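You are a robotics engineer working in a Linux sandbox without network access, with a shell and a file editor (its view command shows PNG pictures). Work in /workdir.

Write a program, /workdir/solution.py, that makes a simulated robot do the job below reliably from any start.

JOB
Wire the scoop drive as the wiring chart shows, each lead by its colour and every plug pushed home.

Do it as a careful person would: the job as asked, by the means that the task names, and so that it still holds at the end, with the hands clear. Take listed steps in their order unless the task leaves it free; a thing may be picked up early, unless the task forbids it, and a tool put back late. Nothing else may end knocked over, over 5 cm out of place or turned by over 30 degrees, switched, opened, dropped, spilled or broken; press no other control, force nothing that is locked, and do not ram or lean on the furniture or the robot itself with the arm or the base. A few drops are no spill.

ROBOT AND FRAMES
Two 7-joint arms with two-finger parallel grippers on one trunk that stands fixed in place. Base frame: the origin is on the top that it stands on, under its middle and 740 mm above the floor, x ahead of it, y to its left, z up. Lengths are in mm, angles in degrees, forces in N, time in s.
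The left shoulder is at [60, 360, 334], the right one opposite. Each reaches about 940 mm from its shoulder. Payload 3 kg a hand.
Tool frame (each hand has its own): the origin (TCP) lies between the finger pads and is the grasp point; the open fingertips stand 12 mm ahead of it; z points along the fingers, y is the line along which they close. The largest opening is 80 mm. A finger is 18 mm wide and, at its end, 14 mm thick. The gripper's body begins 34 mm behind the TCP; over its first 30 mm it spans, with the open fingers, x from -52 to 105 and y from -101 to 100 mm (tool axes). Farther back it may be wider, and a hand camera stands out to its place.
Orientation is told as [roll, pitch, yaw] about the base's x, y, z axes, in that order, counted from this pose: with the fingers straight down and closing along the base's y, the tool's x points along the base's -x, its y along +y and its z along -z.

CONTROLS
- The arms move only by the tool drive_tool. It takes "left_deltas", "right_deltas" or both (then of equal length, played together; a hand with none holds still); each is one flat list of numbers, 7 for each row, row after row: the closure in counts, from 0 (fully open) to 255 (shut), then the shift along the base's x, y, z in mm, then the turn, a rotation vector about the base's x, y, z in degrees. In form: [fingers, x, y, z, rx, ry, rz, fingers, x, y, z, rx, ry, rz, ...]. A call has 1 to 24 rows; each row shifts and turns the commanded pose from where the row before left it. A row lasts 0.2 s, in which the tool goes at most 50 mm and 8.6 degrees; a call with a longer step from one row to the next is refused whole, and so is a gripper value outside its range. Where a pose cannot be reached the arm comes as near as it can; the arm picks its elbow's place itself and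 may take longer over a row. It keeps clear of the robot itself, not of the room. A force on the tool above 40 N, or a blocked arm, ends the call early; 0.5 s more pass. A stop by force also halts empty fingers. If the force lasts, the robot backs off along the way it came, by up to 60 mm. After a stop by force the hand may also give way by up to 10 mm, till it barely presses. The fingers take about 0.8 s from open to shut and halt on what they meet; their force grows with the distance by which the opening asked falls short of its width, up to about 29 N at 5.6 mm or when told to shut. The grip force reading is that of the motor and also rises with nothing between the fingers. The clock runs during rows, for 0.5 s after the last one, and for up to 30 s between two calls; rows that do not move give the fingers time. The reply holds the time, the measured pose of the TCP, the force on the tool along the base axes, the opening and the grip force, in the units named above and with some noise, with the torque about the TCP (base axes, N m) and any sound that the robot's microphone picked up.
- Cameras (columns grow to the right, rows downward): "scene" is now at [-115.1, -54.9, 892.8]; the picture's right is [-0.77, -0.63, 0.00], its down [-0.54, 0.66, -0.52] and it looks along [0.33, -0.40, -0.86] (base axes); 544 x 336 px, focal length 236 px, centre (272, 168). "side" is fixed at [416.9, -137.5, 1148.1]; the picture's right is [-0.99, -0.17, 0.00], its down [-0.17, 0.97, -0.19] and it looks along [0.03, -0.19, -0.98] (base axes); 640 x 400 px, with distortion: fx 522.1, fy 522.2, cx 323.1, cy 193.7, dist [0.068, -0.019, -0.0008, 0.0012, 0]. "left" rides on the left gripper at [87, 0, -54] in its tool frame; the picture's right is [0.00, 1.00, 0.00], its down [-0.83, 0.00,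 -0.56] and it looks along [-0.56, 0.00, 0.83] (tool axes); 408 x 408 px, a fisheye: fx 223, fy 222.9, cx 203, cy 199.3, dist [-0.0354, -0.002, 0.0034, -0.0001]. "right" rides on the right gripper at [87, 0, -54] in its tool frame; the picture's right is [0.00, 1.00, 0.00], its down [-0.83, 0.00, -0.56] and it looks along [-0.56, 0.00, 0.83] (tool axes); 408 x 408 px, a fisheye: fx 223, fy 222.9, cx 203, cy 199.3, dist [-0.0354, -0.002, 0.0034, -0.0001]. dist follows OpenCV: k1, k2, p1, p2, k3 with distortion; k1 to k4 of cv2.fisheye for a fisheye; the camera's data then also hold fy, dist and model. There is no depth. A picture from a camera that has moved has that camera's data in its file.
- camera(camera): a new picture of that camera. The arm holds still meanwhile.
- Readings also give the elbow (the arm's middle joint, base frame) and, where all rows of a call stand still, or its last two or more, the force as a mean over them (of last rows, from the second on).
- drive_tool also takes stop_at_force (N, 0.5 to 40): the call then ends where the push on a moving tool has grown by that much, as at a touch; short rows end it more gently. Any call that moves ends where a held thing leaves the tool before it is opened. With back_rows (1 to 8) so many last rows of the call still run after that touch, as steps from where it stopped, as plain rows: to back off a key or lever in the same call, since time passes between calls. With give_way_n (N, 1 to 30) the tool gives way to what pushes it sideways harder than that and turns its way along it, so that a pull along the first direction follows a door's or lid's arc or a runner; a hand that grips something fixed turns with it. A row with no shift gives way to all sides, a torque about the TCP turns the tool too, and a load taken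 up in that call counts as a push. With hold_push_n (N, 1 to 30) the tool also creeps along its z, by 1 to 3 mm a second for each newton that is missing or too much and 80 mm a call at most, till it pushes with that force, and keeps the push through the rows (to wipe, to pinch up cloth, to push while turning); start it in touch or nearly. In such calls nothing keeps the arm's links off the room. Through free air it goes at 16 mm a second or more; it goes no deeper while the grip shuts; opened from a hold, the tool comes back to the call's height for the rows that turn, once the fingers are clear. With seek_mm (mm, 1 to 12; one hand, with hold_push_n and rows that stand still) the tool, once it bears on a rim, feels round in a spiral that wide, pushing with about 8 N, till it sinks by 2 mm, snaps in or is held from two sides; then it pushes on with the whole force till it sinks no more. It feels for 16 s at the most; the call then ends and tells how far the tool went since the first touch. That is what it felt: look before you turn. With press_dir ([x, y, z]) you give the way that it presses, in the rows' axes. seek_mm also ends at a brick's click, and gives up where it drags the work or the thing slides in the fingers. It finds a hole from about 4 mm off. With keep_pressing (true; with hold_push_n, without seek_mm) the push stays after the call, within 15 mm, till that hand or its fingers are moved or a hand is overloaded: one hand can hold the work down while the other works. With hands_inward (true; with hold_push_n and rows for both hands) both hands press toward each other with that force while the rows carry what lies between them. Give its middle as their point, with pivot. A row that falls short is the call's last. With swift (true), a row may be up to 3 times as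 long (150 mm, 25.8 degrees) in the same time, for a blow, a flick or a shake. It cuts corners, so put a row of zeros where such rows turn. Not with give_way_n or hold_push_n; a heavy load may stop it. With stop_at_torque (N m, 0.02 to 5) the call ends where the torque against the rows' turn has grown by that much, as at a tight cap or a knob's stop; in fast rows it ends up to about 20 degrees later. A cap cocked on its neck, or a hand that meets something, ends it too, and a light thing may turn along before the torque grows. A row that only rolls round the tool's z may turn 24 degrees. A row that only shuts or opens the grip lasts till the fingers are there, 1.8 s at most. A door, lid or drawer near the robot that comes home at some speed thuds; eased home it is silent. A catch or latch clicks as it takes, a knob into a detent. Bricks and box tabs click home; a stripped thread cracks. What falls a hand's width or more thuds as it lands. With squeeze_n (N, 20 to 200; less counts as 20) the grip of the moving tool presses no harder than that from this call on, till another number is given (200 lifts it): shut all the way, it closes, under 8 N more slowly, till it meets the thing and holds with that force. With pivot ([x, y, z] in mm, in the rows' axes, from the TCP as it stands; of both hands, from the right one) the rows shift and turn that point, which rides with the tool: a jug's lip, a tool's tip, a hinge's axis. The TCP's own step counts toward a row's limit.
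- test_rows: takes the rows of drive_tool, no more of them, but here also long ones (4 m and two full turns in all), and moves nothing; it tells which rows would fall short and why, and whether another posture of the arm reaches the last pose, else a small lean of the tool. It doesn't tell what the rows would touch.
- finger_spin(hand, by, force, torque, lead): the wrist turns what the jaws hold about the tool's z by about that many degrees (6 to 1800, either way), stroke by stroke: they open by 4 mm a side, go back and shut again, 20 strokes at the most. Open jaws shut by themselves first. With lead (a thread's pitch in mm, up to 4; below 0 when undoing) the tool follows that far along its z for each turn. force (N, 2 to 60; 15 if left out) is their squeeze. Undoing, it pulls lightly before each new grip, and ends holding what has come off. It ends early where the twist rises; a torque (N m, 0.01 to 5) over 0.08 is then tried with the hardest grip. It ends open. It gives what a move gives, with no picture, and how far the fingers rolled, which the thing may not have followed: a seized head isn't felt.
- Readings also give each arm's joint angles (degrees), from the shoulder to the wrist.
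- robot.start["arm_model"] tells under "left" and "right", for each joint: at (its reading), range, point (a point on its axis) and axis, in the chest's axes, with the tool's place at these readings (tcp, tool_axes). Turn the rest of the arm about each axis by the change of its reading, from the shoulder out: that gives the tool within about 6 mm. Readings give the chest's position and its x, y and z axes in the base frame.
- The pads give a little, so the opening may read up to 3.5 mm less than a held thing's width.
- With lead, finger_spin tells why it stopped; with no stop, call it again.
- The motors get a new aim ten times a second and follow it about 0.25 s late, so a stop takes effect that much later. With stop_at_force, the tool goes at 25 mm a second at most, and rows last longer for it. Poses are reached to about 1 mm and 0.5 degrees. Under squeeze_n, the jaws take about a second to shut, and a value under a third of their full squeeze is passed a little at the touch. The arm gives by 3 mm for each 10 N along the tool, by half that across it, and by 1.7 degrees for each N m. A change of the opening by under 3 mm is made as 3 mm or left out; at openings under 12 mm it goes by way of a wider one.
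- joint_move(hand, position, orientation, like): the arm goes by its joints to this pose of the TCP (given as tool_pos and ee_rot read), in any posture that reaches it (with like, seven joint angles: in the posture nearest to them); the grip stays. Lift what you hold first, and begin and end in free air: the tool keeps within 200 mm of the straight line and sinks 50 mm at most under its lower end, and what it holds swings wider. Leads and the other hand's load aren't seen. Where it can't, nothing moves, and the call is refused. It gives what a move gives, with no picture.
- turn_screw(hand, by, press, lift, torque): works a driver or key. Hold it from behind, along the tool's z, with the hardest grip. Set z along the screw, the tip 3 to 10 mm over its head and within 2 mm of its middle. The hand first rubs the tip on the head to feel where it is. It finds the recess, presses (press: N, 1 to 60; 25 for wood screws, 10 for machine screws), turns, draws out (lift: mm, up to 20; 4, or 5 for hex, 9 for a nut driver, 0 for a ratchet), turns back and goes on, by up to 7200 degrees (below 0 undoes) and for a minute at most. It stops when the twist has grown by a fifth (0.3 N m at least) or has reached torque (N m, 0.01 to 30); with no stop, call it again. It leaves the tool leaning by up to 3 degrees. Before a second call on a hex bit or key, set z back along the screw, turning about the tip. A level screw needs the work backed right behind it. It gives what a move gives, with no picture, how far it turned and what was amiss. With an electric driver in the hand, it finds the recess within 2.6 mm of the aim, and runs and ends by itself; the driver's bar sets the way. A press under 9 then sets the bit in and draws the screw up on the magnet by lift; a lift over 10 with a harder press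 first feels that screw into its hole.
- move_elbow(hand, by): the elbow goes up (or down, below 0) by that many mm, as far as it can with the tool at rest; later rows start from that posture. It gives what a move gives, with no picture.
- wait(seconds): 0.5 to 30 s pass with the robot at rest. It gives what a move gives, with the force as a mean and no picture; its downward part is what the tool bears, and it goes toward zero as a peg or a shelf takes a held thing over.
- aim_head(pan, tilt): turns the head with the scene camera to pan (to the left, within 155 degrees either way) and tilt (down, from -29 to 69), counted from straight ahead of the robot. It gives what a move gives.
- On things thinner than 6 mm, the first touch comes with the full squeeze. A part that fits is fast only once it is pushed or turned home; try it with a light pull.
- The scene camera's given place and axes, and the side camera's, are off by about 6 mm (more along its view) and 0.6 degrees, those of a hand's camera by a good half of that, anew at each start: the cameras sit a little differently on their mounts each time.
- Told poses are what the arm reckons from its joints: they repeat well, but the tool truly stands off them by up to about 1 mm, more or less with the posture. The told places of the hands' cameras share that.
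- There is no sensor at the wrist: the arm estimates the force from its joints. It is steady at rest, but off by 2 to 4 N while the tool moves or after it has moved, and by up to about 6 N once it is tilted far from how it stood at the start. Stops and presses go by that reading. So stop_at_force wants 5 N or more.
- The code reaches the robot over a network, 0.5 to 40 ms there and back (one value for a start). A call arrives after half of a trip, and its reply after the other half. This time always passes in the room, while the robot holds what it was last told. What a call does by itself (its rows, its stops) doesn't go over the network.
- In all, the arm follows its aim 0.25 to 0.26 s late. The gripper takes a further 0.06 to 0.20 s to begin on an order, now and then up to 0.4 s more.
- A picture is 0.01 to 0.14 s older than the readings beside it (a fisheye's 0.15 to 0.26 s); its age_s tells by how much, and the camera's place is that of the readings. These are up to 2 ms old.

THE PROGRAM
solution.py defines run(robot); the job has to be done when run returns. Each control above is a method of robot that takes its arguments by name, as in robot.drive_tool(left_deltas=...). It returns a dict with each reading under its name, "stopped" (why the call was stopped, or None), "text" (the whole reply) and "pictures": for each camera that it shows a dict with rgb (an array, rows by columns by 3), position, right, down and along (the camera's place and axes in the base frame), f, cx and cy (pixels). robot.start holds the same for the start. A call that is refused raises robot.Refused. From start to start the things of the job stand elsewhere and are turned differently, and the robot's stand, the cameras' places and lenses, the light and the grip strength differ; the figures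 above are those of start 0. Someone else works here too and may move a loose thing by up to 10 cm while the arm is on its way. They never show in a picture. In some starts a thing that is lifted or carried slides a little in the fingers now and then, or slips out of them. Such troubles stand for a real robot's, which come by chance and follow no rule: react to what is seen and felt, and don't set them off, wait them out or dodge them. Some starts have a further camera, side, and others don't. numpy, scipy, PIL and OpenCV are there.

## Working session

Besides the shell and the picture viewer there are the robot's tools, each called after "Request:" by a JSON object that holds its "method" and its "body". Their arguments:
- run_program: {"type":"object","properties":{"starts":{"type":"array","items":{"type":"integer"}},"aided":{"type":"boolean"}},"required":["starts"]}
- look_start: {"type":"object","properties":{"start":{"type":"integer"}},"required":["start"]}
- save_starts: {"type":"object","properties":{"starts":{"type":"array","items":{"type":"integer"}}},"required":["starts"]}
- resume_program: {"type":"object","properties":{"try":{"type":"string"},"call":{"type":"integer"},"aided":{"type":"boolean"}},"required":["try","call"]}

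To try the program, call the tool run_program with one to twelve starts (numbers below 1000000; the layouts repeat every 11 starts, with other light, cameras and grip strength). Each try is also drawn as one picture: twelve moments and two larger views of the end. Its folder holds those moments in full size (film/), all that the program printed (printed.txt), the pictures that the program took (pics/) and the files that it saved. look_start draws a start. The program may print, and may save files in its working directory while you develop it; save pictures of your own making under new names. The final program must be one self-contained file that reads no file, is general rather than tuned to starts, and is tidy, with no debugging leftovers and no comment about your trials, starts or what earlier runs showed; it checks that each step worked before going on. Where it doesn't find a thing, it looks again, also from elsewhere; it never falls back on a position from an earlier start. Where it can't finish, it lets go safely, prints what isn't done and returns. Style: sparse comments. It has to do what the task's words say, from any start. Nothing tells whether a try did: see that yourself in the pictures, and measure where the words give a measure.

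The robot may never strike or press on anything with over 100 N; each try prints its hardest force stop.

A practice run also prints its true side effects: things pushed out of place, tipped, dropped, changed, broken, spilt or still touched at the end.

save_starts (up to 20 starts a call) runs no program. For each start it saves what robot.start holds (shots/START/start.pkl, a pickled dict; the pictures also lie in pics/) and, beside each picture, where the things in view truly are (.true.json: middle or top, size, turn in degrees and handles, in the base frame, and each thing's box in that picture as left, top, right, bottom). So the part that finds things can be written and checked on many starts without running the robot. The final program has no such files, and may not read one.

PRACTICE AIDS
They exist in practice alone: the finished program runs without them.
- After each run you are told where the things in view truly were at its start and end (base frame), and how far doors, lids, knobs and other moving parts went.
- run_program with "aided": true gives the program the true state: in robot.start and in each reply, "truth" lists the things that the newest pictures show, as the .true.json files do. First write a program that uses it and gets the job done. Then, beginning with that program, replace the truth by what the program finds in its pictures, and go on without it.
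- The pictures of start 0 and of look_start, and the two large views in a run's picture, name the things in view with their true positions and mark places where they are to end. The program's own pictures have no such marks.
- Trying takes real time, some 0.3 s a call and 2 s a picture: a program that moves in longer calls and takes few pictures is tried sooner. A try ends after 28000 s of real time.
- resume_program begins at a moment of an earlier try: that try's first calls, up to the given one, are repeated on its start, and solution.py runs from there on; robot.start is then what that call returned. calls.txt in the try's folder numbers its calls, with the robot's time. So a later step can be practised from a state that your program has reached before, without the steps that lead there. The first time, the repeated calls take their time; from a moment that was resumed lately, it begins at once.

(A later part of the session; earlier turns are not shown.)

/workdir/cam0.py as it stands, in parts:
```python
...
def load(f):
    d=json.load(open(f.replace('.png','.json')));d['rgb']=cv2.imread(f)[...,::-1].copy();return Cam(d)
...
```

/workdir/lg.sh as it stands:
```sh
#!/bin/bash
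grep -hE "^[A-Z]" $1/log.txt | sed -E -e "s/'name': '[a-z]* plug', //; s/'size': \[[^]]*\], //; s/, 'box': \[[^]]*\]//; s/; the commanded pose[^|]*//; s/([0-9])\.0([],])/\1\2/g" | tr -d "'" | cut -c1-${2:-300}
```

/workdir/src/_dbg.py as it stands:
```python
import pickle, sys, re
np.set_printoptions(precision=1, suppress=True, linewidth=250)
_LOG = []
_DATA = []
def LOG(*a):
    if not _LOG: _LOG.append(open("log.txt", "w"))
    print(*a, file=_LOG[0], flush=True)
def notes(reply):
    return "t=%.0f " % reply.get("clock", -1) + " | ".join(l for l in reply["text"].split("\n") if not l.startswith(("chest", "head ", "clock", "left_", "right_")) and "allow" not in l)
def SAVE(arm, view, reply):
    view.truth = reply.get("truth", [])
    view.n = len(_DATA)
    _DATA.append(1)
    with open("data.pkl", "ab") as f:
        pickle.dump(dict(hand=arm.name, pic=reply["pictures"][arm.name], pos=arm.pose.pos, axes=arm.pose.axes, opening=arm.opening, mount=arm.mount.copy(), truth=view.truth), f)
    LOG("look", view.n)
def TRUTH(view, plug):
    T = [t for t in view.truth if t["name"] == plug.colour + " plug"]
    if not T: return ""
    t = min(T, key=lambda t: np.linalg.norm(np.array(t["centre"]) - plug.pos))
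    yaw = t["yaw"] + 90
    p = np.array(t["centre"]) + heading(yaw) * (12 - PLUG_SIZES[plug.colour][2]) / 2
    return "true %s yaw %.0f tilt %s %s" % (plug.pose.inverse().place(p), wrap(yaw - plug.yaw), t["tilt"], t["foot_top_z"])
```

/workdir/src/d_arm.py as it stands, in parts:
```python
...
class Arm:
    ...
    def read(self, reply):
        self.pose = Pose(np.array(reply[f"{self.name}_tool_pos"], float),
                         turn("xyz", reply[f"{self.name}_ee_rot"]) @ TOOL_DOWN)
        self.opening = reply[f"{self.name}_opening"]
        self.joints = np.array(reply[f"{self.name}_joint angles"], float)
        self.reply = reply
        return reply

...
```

Request:
{"method": "run_program", "body": {"starts": [0,5,9], "aided": true}}

```text
start 0: the program crashed; ended at 540 s after 310 calls; force stops 0; side effects: none; picture: runs/018_start0/film.png
truly, at the start (base frame, mm): red lead middle [143.0, -237.0, 4.0]; red plug middle [-13.0, -255.0, 7.0], turned 99.0 degrees; red plug middle [297.0, -208.0, 7.0], turned -81.0 degrees; orange lead middle [240.0, -240.0, 3.0]; orange plug middle [85.0, -225.0, 7.0], turned 84.0 degrees; orange plug middle [397.0, -256.0, 7.0], turned -96.0 degrees; black lead middle [650.0, -241.0, 3.0]; black plug middle [472.0, -196.0, 6.0], turned 76.0 degrees; black plug middle [827.0, -286.0, 6.0], turned -104.0 degrees; green lead middle [729.0, -311.0, 3.0]; green plug middle [543.0, -320.0, 6.0], turned 93.0 degrees; green plug middle [916.0, -301.0, 6.0], turned -87.0 degrees; blue lead middle [459.0, -407.0, 3.0]; blue plug middle [231.0, -396.0, 7.0], turned 87.0 degrees; blue plug middle [687.0, -418.0, 7.0], turned -93.0 degrees; wiring chart middle [496.0, 33.0, 140.0], turned 0.0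 degrees
truly, at the end (base frame, mm): red lead middle [209.0, -296.0, 21.0]; red plug middle [140.0, -165.0, 35.0], turned 84.0 degrees; red plug middle [334.0, -383.0, 8.0], turned 157.0 degrees; orange lead middle [357.0, -248.0, 27.0]; orange plug middle [318.0, -164.0, 34.0], turned 0.0 degrees; orange plug middle [415.0, -164.0, 35.0], turned 0.0 degrees; black lead middle [569.0, -249.0, 18.0]; black plug middle [465.0, -163.0, 34.0], turned 0.0 degrees; black plug middle [662.0, -163.0, 34.0], turned 0.0 degrees; green lead middle [616.0, -249.0, 22.0]; green plug middle [515.0, -165.0, 35.0], turned 0.0 degrees; green plug middle [728.0, -164.0, 35.0], turned 0.0 degrees; blue lead middle [707.0, -263.0, 18.0]; blue plug middle [565.0, -162.0, 35.0], turned 0.0 degrees; blue plug middle [840.0, -162.0, 34.0], turned 0.0 degrees; mailer leaflet middle [490.0, 236.0, 133.0], turned -180.0 degrees
truly, parts that move: stapler arm turns from 0 (shut) to 9 (open) degrees: -0 at the start, -0 to -0 on the way, -0 at the end
Traceback (most recent call last):
  File "solution.py", line 1169, in run
    job.wire()
    ~~~~~~~~^^
  File "solution.py", line 1144, in wire
    move = self.choose(self.survey(effort))
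                       ~~~~~~~~~~~^^^^^^^^
  File "solution.py", line 917, in survey
    self.use("right")
    ~~~~~~~~^^^^^^^^^
  File "solution.py", line 882, in use
    raise Setback("the right arm cannot come back")
<run_path>.Setback: the right arm cannot come back

start 5: the program ran to its end; ended at 1557 s after 871 calls; force stops 0; side effects: none; picture: runs/018_start5/film.png
truly, at the start (base frame, mm): red lead middle [317.0, -265.0, 3.0]; red plug middle [166.0, -308.0, 7.0], turned 106.0 degrees; red plug middle [468.0, -223.0, 7.0], turned -74.0 degrees; orange lead middle [262.0, -187.0, 3.0]; orange plug middle [106.0, -193.0, 7.0], turned 92.0 degrees; orange plug middle [419.0, -181.0, 7.0], turned -88.0 degrees; black lead middle [627.0, -354.0, 3.0]; black plug middle [444.0, -347.0, 6.0], turned 88.0 degrees; black plug middle [810.0, -363.0, 6.0], turned -93.0 degrees; green lead middle [742.0, -323.0, 4.0]; green plug middle [563.0, -372.0, 6.0], turned 105.0 degrees; green plug middle [922.0, -275.0, 6.0], turned -75.0 degrees; blue lead middle [421.0, -386.0, 3.0]; blue plug middle [193.0, -393.0, 7.0], turned 92.0 degrees; blue plug middle [649.0, -379.0, 7.0], turned -88.0 degrees; wiring chart middle [490.0, 34.0, 140.0], turned 0.0 degrees
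truly, at the end (base frame, mm): red lead middle [207.0, -292.0, 15.0]; red plug middle [140.0, -164.0, 34.0], turned 0.0 degrees; red plug middle [339.0, -342.0, 7.0], turned -90.0 degrees; orange lead middle [339.0, -281.0, 13.0]; orange plug middle [202.0, -294.0, 7.0], turned 74.0 degrees; orange plug middle [414.0, -165.0, 33.0], turned -4.0 degrees; black lead middle [569.0, -250.0, 20.0]; black plug middle [465.0, -163.0, 34.0], turned 1.0 degrees; black plug middle [662.0, -163.0, 34.0], turned 0.0 degrees; green lead middle [617.0, -249.0, 20.0]; green plug middle [515.0, -165.0, 35.0], turned 1.0 degrees; green plug middle [728.0, -164.0, 35.0], turned 0.0 degrees; blue lead middle [707.0, -263.0, 18.0]; blue plug middle [565.0, -163.0, 35.0], turned 0.0 degrees; blue plug middle [840.0, -162.0, 35.0], turned 0.0 degrees; wiring chart middle [490.0, 34.0, 140.0], turned 0.0 degrees
truly, parts that move: stapler arm turns from 0 (shut) to 9 (open) degrees: -0 at the start, -0 to -0 on the way, -0 at the end
Not done: plugs still out: red, orange

start 9: the program ran to its end; ended at 1686 s after 930 calls; force stops 0; side effects: none; picture: runs/018_start9/film.png
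truly, at the start (base frame, mm): red lead middle [184.0, -250.0, 3.0]; red plug middle [32.0, -212.0, 7.0], turned 76.0 degrees; red plug middle [336.0, -289.0, 7.0], turned -104.0 degrees; orange lead middle [277.0, -238.0, 3.0]; orange plug middle [122.0, -215.0, 7.0], turned 82.0 degrees; orange plug middle [432.0, -260.0, 7.0], turned -98.0 degrees; black lead middle [630.0, -272.0, 3.0]; black plug middle [451.0, -312.0, 6.0], turned 103.0 degrees; black plug middle [808.0, -231.0, 6.0], turned -77.0 degrees; green lead middle [743.0, -297.0, 3.0]; green plug middle [557.0, -305.0, 6.0], turned 92.0 degrees; green plug middle [930.0, -290.0, 6.0], turned -88.0 degrees; blue lead middle [564.0, -387.0, 3.0]; blue plug middle [336.0, -406.0, 7.0], turned 95.0 degrees; blue plug middle [792.0, -369.0, 7.0], turned -85.0 degrees; wiring chart middle [490.0, 34.0, 140.0], turned 0.0 degrees
truly, at the end (base frame, mm): red lead middle [216.0, -276.0, 13.0]; red plug middle [140.0, -165.0, 34.0], turned 0.0 degrees; red plug middle [349.0, -275.0, 7.0], turned -65.0 degrees; orange lead middle [350.0, -272.0, 19.0]; orange plug middle [219.0, -268.0, 7.0], turned -8.0 degrees; orange plug middle [414.0, -167.0, 34.0], turned -75.0 degrees; black lead middle [569.0, -249.0, 18.0]; black plug middle [465.0, -163.0, 34.0], turned 0.0 degrees; black plug middle [662.0, -163.0, 34.0], turned 0.0 degrees; green lead middle [616.0, -249.0, 21.0]; green plug middle [515.0, -164.0, 34.0], turned 0.0 degrees; green plug middle [728.0, -164.0, 34.0], turned 0.0 degrees; blue lead middle [706.0, -263.0, 18.0]; blue plug middle [565.0, -162.0, 34.0], turned 0.0 degrees; blue plug middle [840.0, -162.0, 34.0], turned 0.0 degrees; wiring chart middle [490.0, 34.0, 140.0], turned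 0.0 degrees
truly, parts that move: stapler arm turns from 0 (shut) to 9 (open) degrees: -0 at the start, -0 to -0 on the way, -0 at the end
Not done: plugs still out: red
```

```bash
cd /workdir; ./lg.sh runs/018_start0 170 | grep -v "^STUDY" | head -90
```

```text
MOVE rake red (296,58,11) right s252 via (296,130,0) v-25
MOVE relocate red (297,130,-12) rightR s252 via (645,240,345) v-29
CLOSE [-0.7 -0.5  0. ] -2 0.44 true [2.9 2.1 0.5] yaw 2 tilt 90 [0, 13]
SETBACK the plug is not where it was [ 299.8 -280.6  110.4] 31.0 [  29.  -15.  -16.  173.    5.   35. -158.]
MOVE rake red (298,130,-13) right s252 via (299,175,0) v-47
MOVE rake red (293,177,-25) right s252 via (293,145,0) v-49
MOVE rake red (300,141,-9) right s252 via (301,190,0) v-65
MOVE relocate orange (364,218,-9) rightR s416 via (645,228,345) v-1
CLOSE [-1.   0.8  0. ] 1 0.62 true [2.7 0.7 0.5] yaw 1 tilt 90 [0, 13]
MOVE insert orange (344,172,169) right s318 via (330,132,163) v23
CLOSE [-1.1  0.2  0. ] 3 0.49 true [-0.7 -0.6  0.5] yaw 0 tilt 90 [0, 13]
HOLD [ 0.   0.  -0.1] -5.7 0.50 true [-0.9 -0.1  0.1] yaw -0 tilt 90 [27, 41]
SEEK orange 318.0 [-0.2  1.3  0.7] True t=184 the right tool went since the first touch: [0, 7.7, 0.6] | heard: snap | stopped in row 10 (right hand): it sank and bears a
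MOVE insert orange (493,243,-22) right s416 via (493,243,-22) v29
CLOSE [ 2.1 -1.2  0. ] 1 0.70 true [-0.6  1.6  0.5] yaw 0 tilt 90 [0, 13]
HOLD [ 0.1 -0.  -0.4] -8.7 0.51 true [-1.3 -0.4 -0.7] yaw -1 tilt 90 [27, 40]
SEEK orange 416.0 [-0.4  1.7  0.9] True t=217 the right tool went since the first touch: [0.3, 7.7, 0.5] | heard: snap | stopped in row 10 (right hand): it sank and bears
MOVE rake black (474,47,166) right s465 via (474,130,0) v-0
MOVE insert black (469,133,-166) right s465 via (420,156,183) v26
CLOSE [-0.9  1.3  0. ] 1 0.82 true [-0.  -0.2  0. ] yaw -1 tilt 90 [0, 12]
HOLD [ 0.   0.  -0.3] 0.9 0.73 true [ 0.5  0.7 -0.1] yaw 1 tilt 90 [28, 40]
SEEK black 465.0 [-0.3 -0.   0.6] True t=267 the right tool went since the first touch: [-0.1, 9, 0.6] | heard: snap | stopped in row 10 (right hand): it sank and bears a
MOVE insert black (757,144,8) right s663 via (757,144,8) v29
CLOSE [-0.4 -0.9  0. ] -2 0.73 true [0.1 2.6 0. ] yaw 2 tilt 90 [0, 12]
HOLD [-0.   0.  -0.4] -0.6 0.76 true [-0.7  0.2  0.6] yaw -1 tilt 90 [28, 40]
SEEK black 663.0 [-0.4  1.2  0.2] True t=296 the right tool went since the first touch: [-0.3, 9.2, 0.5] | heard: snap | stopped in row 10 (right hand): it sank and bears
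MOVE insert green (543,170,-177) right s516 via (465,120,176) v23
CLOSE [-1.   0.3  0. ] 0 0.66 true [ 1.  -1.2  0.5] yaw 1 tilt 90 [0, 11]
HOLD [-0.   0.  -0.4] -0.9 0.52 true [0.1 0.4 0.1] yaw 1 tilt 90 [28, 40]
SEEK green 516.0 [-1.   0.6  1.5] True t=330 the right tool went since the first touch: [-0.3, 7.7, 1.4] | heard: snap | stopped in row 10 (right hand): it sank and bears
MOVE insert green (799,163,2) right s729 via (799,163,2) v28
CLOSE [ 1.2 -0.3  0. ] 0 0.71 true [-0.7  1.   0.5] yaw 0 tilt 90 [0, 11]
HOLD [0.  0.  0.4] -0.9 0.51 true [-0.5  0.1  0.4] yaw -1 tilt 90 [30, 41]
SEEK green 729.0 [-0.5  0.9  0.1] True t=360 the right tool went since the first touch: [-0.4, 8.7, 0.7] | heard: snap | stopped in row 10 (right hand): it sank and bears
MOVE insert blue (686,269,-3) right s841 via (870,144,9) v20
CLOSE [ 0.3 -0.9  0. ] 1 0.73 true [0.2 1.8 0. ] yaw -0 tilt 90 [0, 14]
HOLD [0.  0.  0.3] -0.0 0.63 true [-0.2  0.4  0.7] yaw -1 tilt 91 [27, 41]
SEEK blue 841.0 [-0.4  0.2 -0. ] True t=388 the right tool went since the first touch: [-0.7, 12.3, 0.1] | heard: snap | stopped in row 10 (right hand): it sank and bears
MOVE insert blue (493,231,-172) right s566 via (493,231,188) v30
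CLOSE [-0.6 -0.1  0. ] -1 0.69 true [ 1.4 -0.2  0. ] yaw 0 tilt 90 [0, 14]
HOLD [ 0.  -0.   1.3] -0.9 0.63 true [0.6 0.8 1.2] yaw 1 tilt 90 [27, 41]
SEEK blue 566.0 [-0.4 -0.7 -0. ] True t=415 the right tool went since the first touch: [0.2, 9.6, 0.7] | heard: snap | stopped in row 10 (right hand): it sank and bears a
MOVE relocate red (459,195,-17) right s252 via (630,252,-13) v-44
CLOSE [ 0.  -0.9  0. ] 2 0.64 true [-1.   0.6  1.5] yaw -90 tilt 84 [-1, 17]
MOVE insert red (324,170,162) leftR s141 via (324,170,162) v29
CLOSE [-1.6  0.1  0. ] 2 0.72 true [-1.  -0.5  0.5] yaw 72 tilt 90 [0, 13]
HOLD [ 0.   0.  -0.3] 5.1 0.30 true [-0.7 -0.2  0.4] yaw 64 tilt 90 [27, 40]
SEEK red 141.0 [-1.2  1.3  1.3] True t=487 the left tool went since the first touch: [-0.2, 7.5, 1] | heard: snap | stopped in row 10 (left hand): it sank and bears again
MOVE insert red (331,233,-19) left s252 via (331,233,-19) v29
CLOSE [-2.2  0.1  0. ] -2 0.70 true [3.5 0.5 0.5] yaw -90 tilt 87 [0, 15]
SETBACK the arm fell short [ 279.4 -295.8   75. ] 12.2 [ 94.  51. -26.  85.  13.  55. 119.]
REFUSED it found no way there; nothing moved
```

```bash
cd /workdir && tail -8 runs/018_start0/log.txt | cut -c1-200; for s in 5 9; do echo == $s; ./lg.sh runs/018_start$s 120 | grep -E "^(MOVE|SETB|REF|SEEK.*False)" | head -32; done
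```

```text
SETBACK the arm fell short [ 279.4 -295.8   75. ] 12.2 [ 94.  51. -26.  85.  13.  55. 119.]
left 1 {} [ 279.5 -295.8   74.9] [0.0, -12.0, 51.1] 12.2 [1.8, 0.1, -0.7] [ 94.  51. -26.  85.  13.  55. 119.] None t=528 left hand out of reach, approached as far as the arm can: row 1 (row 1: the ar
left 12 {} [ 328.2 -382.5   34.9] [-0.3, -12.1, -18.5] 12.2 [0.5, -0.2, 0.6] [ 79.  65. -11.  63.   1.  45.  56.] None t=531 
left 1 {'stop_at_force': 10} [ 328.2 -381.9   19.5] [0.2, -12.2, -19.5] 12.2 [0.2, 0.0, 0.2] [ 79.  67. -11.  62.   0.  45.  55.] None t=532 
left 3 {} [ 328.4 -381.5   18.9] [0.1, -12.1, -19.4] 21.2 [0.2, 0.1, 0.2] [ 79.  67. -11.  62.   0.  45.  55.] None t=534 
left 3 {} [ 327.8 -381.8  109.1] [0.2, -12.1, -19.5] 21.2 [1.9, 0.3, -0.2] [ 73.  56.  -2.  67. -10.  50.  59.] None t=535 
left 19 {} [450.6 150.  481.2] [-0.3, 0.2, 0.3] 21.2 [-0.6, 0.1, -0.3] [ 32. -21.  -3. 119.  -1.  82.  30.] None t=540 
REFUSED it found no way there; nothing moved
== 5
MOVE rake red (469,72,18) right s253 via (469,130,0) v-19
MOVE rake orange (421,28,5) right s416 via (421,145,0) v-32
MOVE relocate red (475,161,1) right s253 via (631,168,-1) v-8
MOVE insert red (317,167,180) leftR s142 via (301,192,180) v22
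MOVE insert red (355,192,-7) left s253 via (355,192,-7) v30
SETBACK the arm fell short [ 281.6 -275.3   75.1] 12.2 [106.  55. -42.  88.  30.  59. 119.]
MOVE rake red (356,190,-10) right s253 via (357,160,0) v0
MOVE insert red (357,156,7) left s253 via (357,156,7) v29
SETBACK the arm fell short [ 285.7 -267.4   75.3] 12.2 [106.  55. -43.  89.  31.  59. 118.]
MOVE insert red (361,154,8) left s253 via (361,154,8) v-2
SETBACK the arm fell short [ 287.5 -266.4   75.9] 11.9 [106.  55. -44.  89.  31.  60. 118.]
MOVE rake red (364,152,9) right s253 via (365,175,0) v-29
MOVE insert orange (396,179,-40) right s416 via (871,228,-14) v-3
SETBACK something is in the fingers way [ 393.6 -329.2   26.4] 21.1 [-92. -41. 127. 156. 102.  20. -20.]
MOVE insert orange (395,179,-40) right s416 via (871,228,-14) v-33
SETBACK something is in the fingers way [ 391.7 -328.7   23. ] 21.1 [-131.  -25.  138.  166.  -29.  -15.   78.]
REFUSED it found no way there; nothing moved
MOVE rake orange (396,179,-40) right s416 via (396,205,0) v-47
MOVE insert orange (397,204,-30) right s416 via (871,204,-12) v-3
MOVE insert black (446,197,180) right s466 via (446,197,178) v30
MOVE insert black (741,209,-17) right s663 via (741,209,-17) v30
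SEEK black 663.0 [-0.  -4.5 -0.4] False t=530 the right tool went since the first touch: [-0.3, 7.6, -0.6] | stopped in 
SEEK black 663.0 [-0.1 -4.5 -0.4] False t=540 the right tool went since the first touch: [-0.3, 4.3, 0.6] | stopped in r
SETBACK the plug did not click home [ 662.4 -199.5   46.8] 18.1 [ -9.  40.  22. 111.  -8.  30. -74.]
MOVE rake black (742,209,-18) right s663 via (743,175,0) v-0
MOVE insert black (747,175,0) right s663 via (747,175,0) v30
MOVE insert green (537,148,-163) right s516 via (466,228,193) v20
MOVE rake green (802,105,10) right s729 via (802,130,0) v9
MOVE insert green (800,130,3) right s729 via (800,130,3) v27
MOVE insert blue (648,229,2) right s841 via (871,156,7) v26
MOVE insert blue (490,221,-173) right s566 via (490,221,187) v29
MOVE insert red (336,212,-14) left s253 via (336,212,-14) v30
== 9
MOVE relocate red (336,140,-13) rightR s252 via (690,204,348) v-2
MOVE insert red (387,135,171) leftR s140 via (315,144,171) v20
MOVE insert red (341,213,-14) left s252 via (341,213,-14) v29
SETBACK the arm fell short [ 278.6 -281.9   75.7] 12.2 [101.  53. -35.  87.  22.  57. 119.]
MOVE rake red (341,213,-14) right s252 via (341,190,0) v2
SETBACK something is in the fingers way [ 341.1 -390.8   30.1] 0.0 [   7.   11.  -10.  164.   33.   21. -125.]
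MOVE insert red (341,212,-15) left s252 via (341,212,-14) v-1
SETBACK the arm fell short [ 278.9 -282.1   75.4] 12.2 [101.  53. -35.  87.  22.  57. 119.]
MOVE insert red (342,211,-15) left s252 via (342,211,-14) v-31
SETBACK the arm fell short [ 278.  -282.6   75.2] 12.2 [101.  53. -36.  87.  23.  57. 119.]
MOVE rake red (342,209,-14) right s252 via (342,175,0) v-60
MOVE relocate orange (433,111,-8) right s415 via (705,252,-18) v1
MOVE rake black (808,82,13) right s663 via (808,130,0) v-19
MOVE insert orange (409,152,159) right s318 via (375,120,158) v28
SEEK orange 318.0 [-0.1 -7.1  3.1] False t=393 the right tool went since the first touch: [-0.3, 0.8, 2.6] | stopped in 
SEEK orange 318.0 [-0.3 -4.5  3.6] False t=404 the right tool went since the first touch: [-0.4, 4, 3.6] | stopped in ro
SETBACK the plug did not click home [ 317.9 -197.6   49.5] 12.2 [  52.    9.   -7.  164.   75.    6. -118.]
MOVE insert orange (442,209,102) right s318 via (840,120,90) v-15
MOVE insert black (452,158,-168) right s465 via (420,240,192) v22
MOVE insert black (754,138,7) right s663 via (754,138,7) v28
SEEK black 663.0 [-0.3 -6.9  0.8] False t=510 the right tool went since the first touch: [-0.8, 5.3, 0.5] | stopped in r
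SEEK black 663.0 [-0.4 -5.9  0.2] False t=518 the right tool went since the first touch: [-0.4, 5.1, 0.6] | stopped in r
SETBACK the plug did not click home [ 662.2 -199.8   46.1] 18.2 [ -6.  39.  19. 112.  -4.  28. -77.]
MOVE rake black (755,137,5) right s663 via (755,160,0) v-1
MOVE insert black (754,161,1) right s663 via (754,161,1) v28
MOVE insert green (557,155,176) right s515 via (495,120,176) v25
MOVE insert green (801,162,4) right s728 via (801,162,4) v26
MOVE insert blue (791,219,3) right s841 via (870,120,15) v10
MOVE insert orange (478,271,-50) right s415 via (478,271,-50) v30
MOVE insert blue (488,216,-179) right s565 via (488,216,181) v29
MOVE insert red (344,174,5) left s252 via (344,174,5) v29
SETBACK the arm fell short [ 280.  -271.7   76. ] 12.2 [106.  55. -42.  88.  30.  59. 119.]
```

```bash
cd /workdir && echo 5; grep -A32 "MOVE insert black (741" runs/018_start5/log.txt | grep -E "^(CLOSE|HOLD|SEEK|right .*hold_push)" | cut -c1-330; echo 9;  grep -A40 -E "MOVE insert (orange \(409|black \(754,138)" runs/018_start9/log.txt | grep -E "^(CLOSE|HOLD|SEEK)" | cut -c1-130; echo; grep -A8 -E "MOVE insert orange \(396,179" runs/018_start5/log.txt | cut -c1-170; grep -A6 -E "MOVE rake red \(341,213" runs/018_start9/log.txt | cut -c1-170;  grep -A40 -E "MOVE insert orange \(409" runs/018_start9/log.txt | grep look
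```

```text
5
CLOSE [-0.7 -1.6  0. ] -1 0.87 true [0.4 0.7 0. ] yaw -1 tilt 90 [0.0, 12.0]
HOLD [-0.1 -0.   3.3] 13.8 0.73 true [0.4 0.6 1.1] yaw -0 tilt 90 [30.0, 42.0]
right 10 {'hold_push_n': 24.0, 'press_dir': [-0.0032307209430115715, 0.9999947812074763, 0.0], 'seek_mm': 4} [ 662.9 -170.4   46.7] [0.0, -10.1, 90.3] 18.1 [-2.4, -0.9, 0.8] [ -6.  41.  22. 110.  -9.  30. -72.] stopped in row 10 (right hand): it sank and bears again, or is held from two sides; the commanded pose is now the measu
SEEK black 663.0 [-0.  -4.5 -0.4] False t=530 the right tool went since the first touch: [-0.3, 7.6, -0.6] | stopped in row 10 (right hand): it sank and bears again, or is held from two side
HOLD [0. 0. 1.] -2.1 0.77 true [-0.3  1.2  0.3] yaw -0 tilt 86 [28.0, 43.0]
right 10 {'hold_push_n': 30.0, 'press_dir': [-0.0032307209430115715, 0.9999947812074763, 0.0], 'seek_mm': 4} [ 662.8 -170.4   46.7] [0.0, -10.2, 89.7] 18.1 [-0.8, -1.6, -0.6] [ -6.  41.  22. 110.  -8.  30. -71.] stopped in row 10 (right hand): it sank and bears again, or is held from two sides; the commanded pose is now the meas
SEEK black 663.0 [-0.1 -4.5 -0.4] False t=540 the right tool went since the first touch: [-0.3, 4.3, 0.6] | stopped in row 10 (right hand): it sank and bears again, or is held from two sides
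9
CLOSE [ 0.2 -0.4  0. ] -2 0.67 true [0.1 0.6 2.5] yaw 3 tilt 80 [-2.0, 19.0]
HOLD [0.1 0.  2.3] -15.6 0.28 true [-0.3 -0.   2.4] yaw -0 tilt 81 [26.0, 46.0]
SEEK orange 318.0 [-0.1 -7.1  3.1] False t=393 the right tool went since the first touch: [-0.3, 0.8, 2.6] | stopped in row 10 (ri
HOLD [-0.1  0.   1.7] -15.6 0.29 true [-0.   0.5  2.2] yaw -0 tilt 78 [28.0, 51.0]
SEEK orange 318.0 [-0.3 -4.5  3.6] False t=404 the right tool went since the first touch: [-0.4, 4.0, 3.6] | stopped in row 10 (ri
CLOSE [ 0.3 -0.2  0. ] 1 0.70 true [ 0.1 -0.9  0.5] yaw -91 tilt 88 [0.0, 14.0]
CLOSE [-0.8 -1.9  0. ] -2 0.73 true [1.1 1.3 0. ] yaw 2 tilt 90 [0.0, 12.0]
HOLD [0.  0.  1.3] -0.9 0.72 true [2.  0.1 1.4] yaw 0 tilt 89 [28.0, 42.0]
SEEK black 663.0 [-0.3 -6.9  0.8] False t=510 the right tool went since the first touch: [-0.8, 5.3, 0.5] | stopped in row 10 (rig
HOLD [-0.   0.   1.3] -1.8 0.77 true [2.  0.5 1.8] yaw -0 tilt 86 [28.0, 43.0]
SEEK black 663.0 [-0.4 -5.9  0.2] False t=518 the right tool went since the first touch: [-0.4, 5.1, 0.6] | stopped in row 10 (rig

MOVE insert orange (396,179,-40) right s416 via (871,228,-14) v-3
right 21 {} [ 391.9 -326.   111. ] [0.3, -12.0, -40.2] 31.1 [-0.5, -0.7, -0.1] [-36.  -9.  42. 172. -23.   6.  69.] None t=374 
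look 40
CLOSE [ 0.2 -1.8  0. ] 1 0.70 true [-0.2  0.2  0.5] yaw 0 tilt 90 [0.0, 13.0]
right 2 {} [ 393.8 -329.2   40.2] [0.0, -12.1, -39.4] 21.1 [-0.2, -0.6, -1.0] [-90. -37. 124. 157.  98.  18. -18.] None t=377 
right 1 {'stop_at_force': 12} [ 393.6 -329.2   26.4] [-0.3, -12.2, -39.4] 21.1 [-0.2, 0.1, -0.8] [-92. -41. 127. 156. 102.  20. -20.] stopped in row 1 (right hand): the f
SETBACK something is in the fingers' way [ 393.6 -329.2   26.4] 21.1 [-92. -41. 127. 156. 102.  20. -20.]
right 3 {} [ 392.8 -328.7   26.3] [-0.3, -11.7, -39.4] 30.0 [0.1, 1.2, -0.7] [-92. -40. 127. 156. 102.  20. -20.] None t=380 
right 2 {} [ 393.7 -328.7  110.1] [-0.3, -11.6, -39.3] 30.0 [1.2, -0.6, -1.0] [-64. -31.  93. 166.  68.  21.   4.] None t=381 
MOVE rake red (341,213,-14) right s252 via (341,190,0) v2
right 6 {} [ 340.5 -391.7   42.4] [12.5, -9.9, 87.9] 0.0 [1.7, 0.1, -0.3] [   8.    8.  -12.  165.   29.   23. -122.] None t=195 
right 1 {'stop_at_force': 12} [ 341.1 -390.8   30.1] [12.4, -9.8, 87.9] 0.0 [1.0, 0.1, 0.3] [   7.   11.  -10.  164.   33.   21. -125.] stopped in row 1 (right hand): the
SETBACK something is in the fingers' way [ 341.1 -390.8   30.1] 0.0 [   7.   11.  -10.  164.   33.   21. -125.]
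right 3 {} [ 341.1 -390.8   30.1] [12.4, -9.8, 87.9] 9.9 [0.8, 0.5, -0.4] [   7.   11.  -10.  164.   33.   21. -125.] None t=198 
right 2 {} [ 339.8 -390.7  109.5] [12.3, -9.7, 87.9] 9.9 [1.0, 0.3, 0.1] [   6.  -10.  -16.  168.    9.   35. -106.] None t=199 
right 12 {} [ 740.7 -319.5  239.9] [5.3, 9.9, 90.6] 0.0 [1.5, 0.8, -0.1] [ 13.  32.  -9.  86.  -5.  69. -83.] None t=202 
look 41
look 42
look 43
look 44
look 45
look 46
```

```bash
cd /workdir && cat > tl.py <<'EOF'
import sys,pickle,numpy as np
r,c=sys.argv[1:3];last=None;n=0
L=open(r+'/log.txt').read().split('\n');ctx={};cur=''
for l in L:
    if l.startswith('MOVE'): cur=l[:60]
    if l.startswith('look'): ctx[int(l.split()[1])]=cur
known=[]
with open(r+'/data.pkl','rb') as f:
    while True:
        try: d=pickle.load(f)
        except EOFError: break
        T=sorted([(t['centre'],t['yaw']+90,t['tilt'],t['foot_top_z']) for t in d['truth'] if t['name']==c+' plug'])
        new=[t for t in T if all(np.linalg.norm(np.array(t[0])-k[0])>2.5 for k in known[-3:])]
        known+=new
        if new: print(n,ctx[n],[(*map(int,t[0]),int(t[1]),t[2]) for t in T])
        n+=1
EOF
python tl.py runs/018_start9 orange | cut -c1-150 | head -30; grep -A45 "MOVE insert orange (442" runs/018_start9/log.txt | grep -E "^(CLOSE|HOLD|SEEK)" | cut -c1-150
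```

```text
0  [(122, -215, 7, 172, 90), (432, -260, 7, -8, 90)]
37 MOVE relocate orange (433,111,-8) right s415 via (705,252,-1 [(410, -303, 9, 160, 80), (706, -402, 7, -18, 89)]
42 MOVE insert orange (409,152,159) right s318 via (375,120,158 [(319, -195, 36, 90, 81), (514, -405, 7, -22, 89)]
43 MOVE insert orange (409,152,159) right s318 via (375,120,158 [(317, -195, 39, 89, 78), (499, -401, 7, -23, 90)]
44 MOVE insert orange (409,152,159) right s318 via (375,120,158 [(442, -358, 7, 13, 88), (469, -491, -212, 14, 1)]
45 MOVE insert orange (409,152,159) right s318 via (375,120,158 [(442, -358, 7, 12, 88), (462, -489, -212, 13, 3)]
46 MOVE insert orange (442,209,102) right s318 via (840,120,90) [(442, -358, 7, 12, 88), (465, -488, -212, 14, 2)]
47 MOVE insert orange (442,209,102) right s318 via (840,120,90) [(317, -195, 34, 17, 89), (382, -485, -35, 12, 40)]
48 MOVE insert orange (442,209,102) right s318 via (840,120,90) [(318, -164, 35, 17, 87), (368, -473, -7, -10, 66)]
74 MOVE insert blue (791,219,3) right s841 via (870,120,15) v10 [(319, -165, 34, 113, 90), (478, -421, 7, -22, 90)]
78 MOVE insert orange (478,271,-50) right s415 via (478,271,-50 [(319, -165, 34, 115, 90), (415, -193, 33, -63, 90)]
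79 MOVE insert orange (478,271,-50) right s415 via (478,271,-50 [(319, -165, 34, 116, 90), (415, -164, 35, 182, 88)]
149 MOVE rake red (344,171,8) right s252 via (344,205,0) v-330 [(253, -339, 7, 202, 90), (414, -167, 34, 10, 91)]
162 MOVE rake red (329,206,-4) right s252 via (329,160,0) v-412 [(249, -245, 7, 68, 90), (414, -167, 34, 13, 91)]
170 MOVE rake red (337,160,17) right s252 via (337,130,0) v-411 [(259, -242, 7, 47, 88), (414, -167, 34, 13, 91)]
173 MOVE insert red (345,125,27) left s252 via (345,125,27) v28 [(220, -266, 7, 176, 90), (414, -167, 34, 14, 91)]
174 MOVE insert red (345,125,27) left s252 via (345,125,27) v28 [(220, -266, 7, 176, 90), (414, -167, 34, 14, 91)]
CLOSE [ 0.3 -0.2  0. ] 1 0.70 true [ 0.1 -0.9  0.5] yaw -91 tilt 88 [0.0, 14.0]
HOLD [0.  0.  0.3] -7.8 0.38 true [ 0.  -0.4 -0.1] yaw -73 tilt 89 [28.0, 41.0]
SEEK orange 318.0 [ 0.  -1.9  1.5] True t=445 the right tool went since the first touch: [0.1, 7.6, 0.8] | heard: snap | stopped in row 10 (right hand
CLOSE [-1.2  1.3  0. ] -1 0.89 true [1.3 1.7 0. ] yaw -0 tilt 90 [0.0, 12.0]
HOLD [-0.  -0.  -0.4] 0.9 0.80 true [0.9 0.6 0.3] yaw 1 tilt 90 [28.0, 40.0]
SEEK black 465.0 [-0.3 -1.2  0.8] True t=477 the right tool went since the first touch: [0.0, 8.5, 0.5] | heard: snap | stopped in row 10 (right hand)
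```

```bash
cd /workdir && ls && wc -l src/*.py && cat build.sh
```

```text
__pycache__
build.sh
cam0.py
collect.py
dev.py
kin0.py
lay.py
lg.sh
lib0.py
m180.py
mont.py
pics
runs
shots
solution.py
src
start0
t.py
tl.py
tr.py
v
x1.py
x2.py
x3.py
x4.py
x5.py
   23 src/_dbg.py
  185 src/a_cam.py
  174 src/b_row.py
  161 src/c_plug.py
  102 src/d_arm.py
  193 src/e_plan.py
  362 src/f_job.py
 1200 total
#!/bin/bash
# usage: build.sh [extra]  -> solution.py with debug hooks
cd /workdir
cat src/[a-z]_*.py src/_dbg.py $1 > solution.py
python -m py_compile solution.py
```

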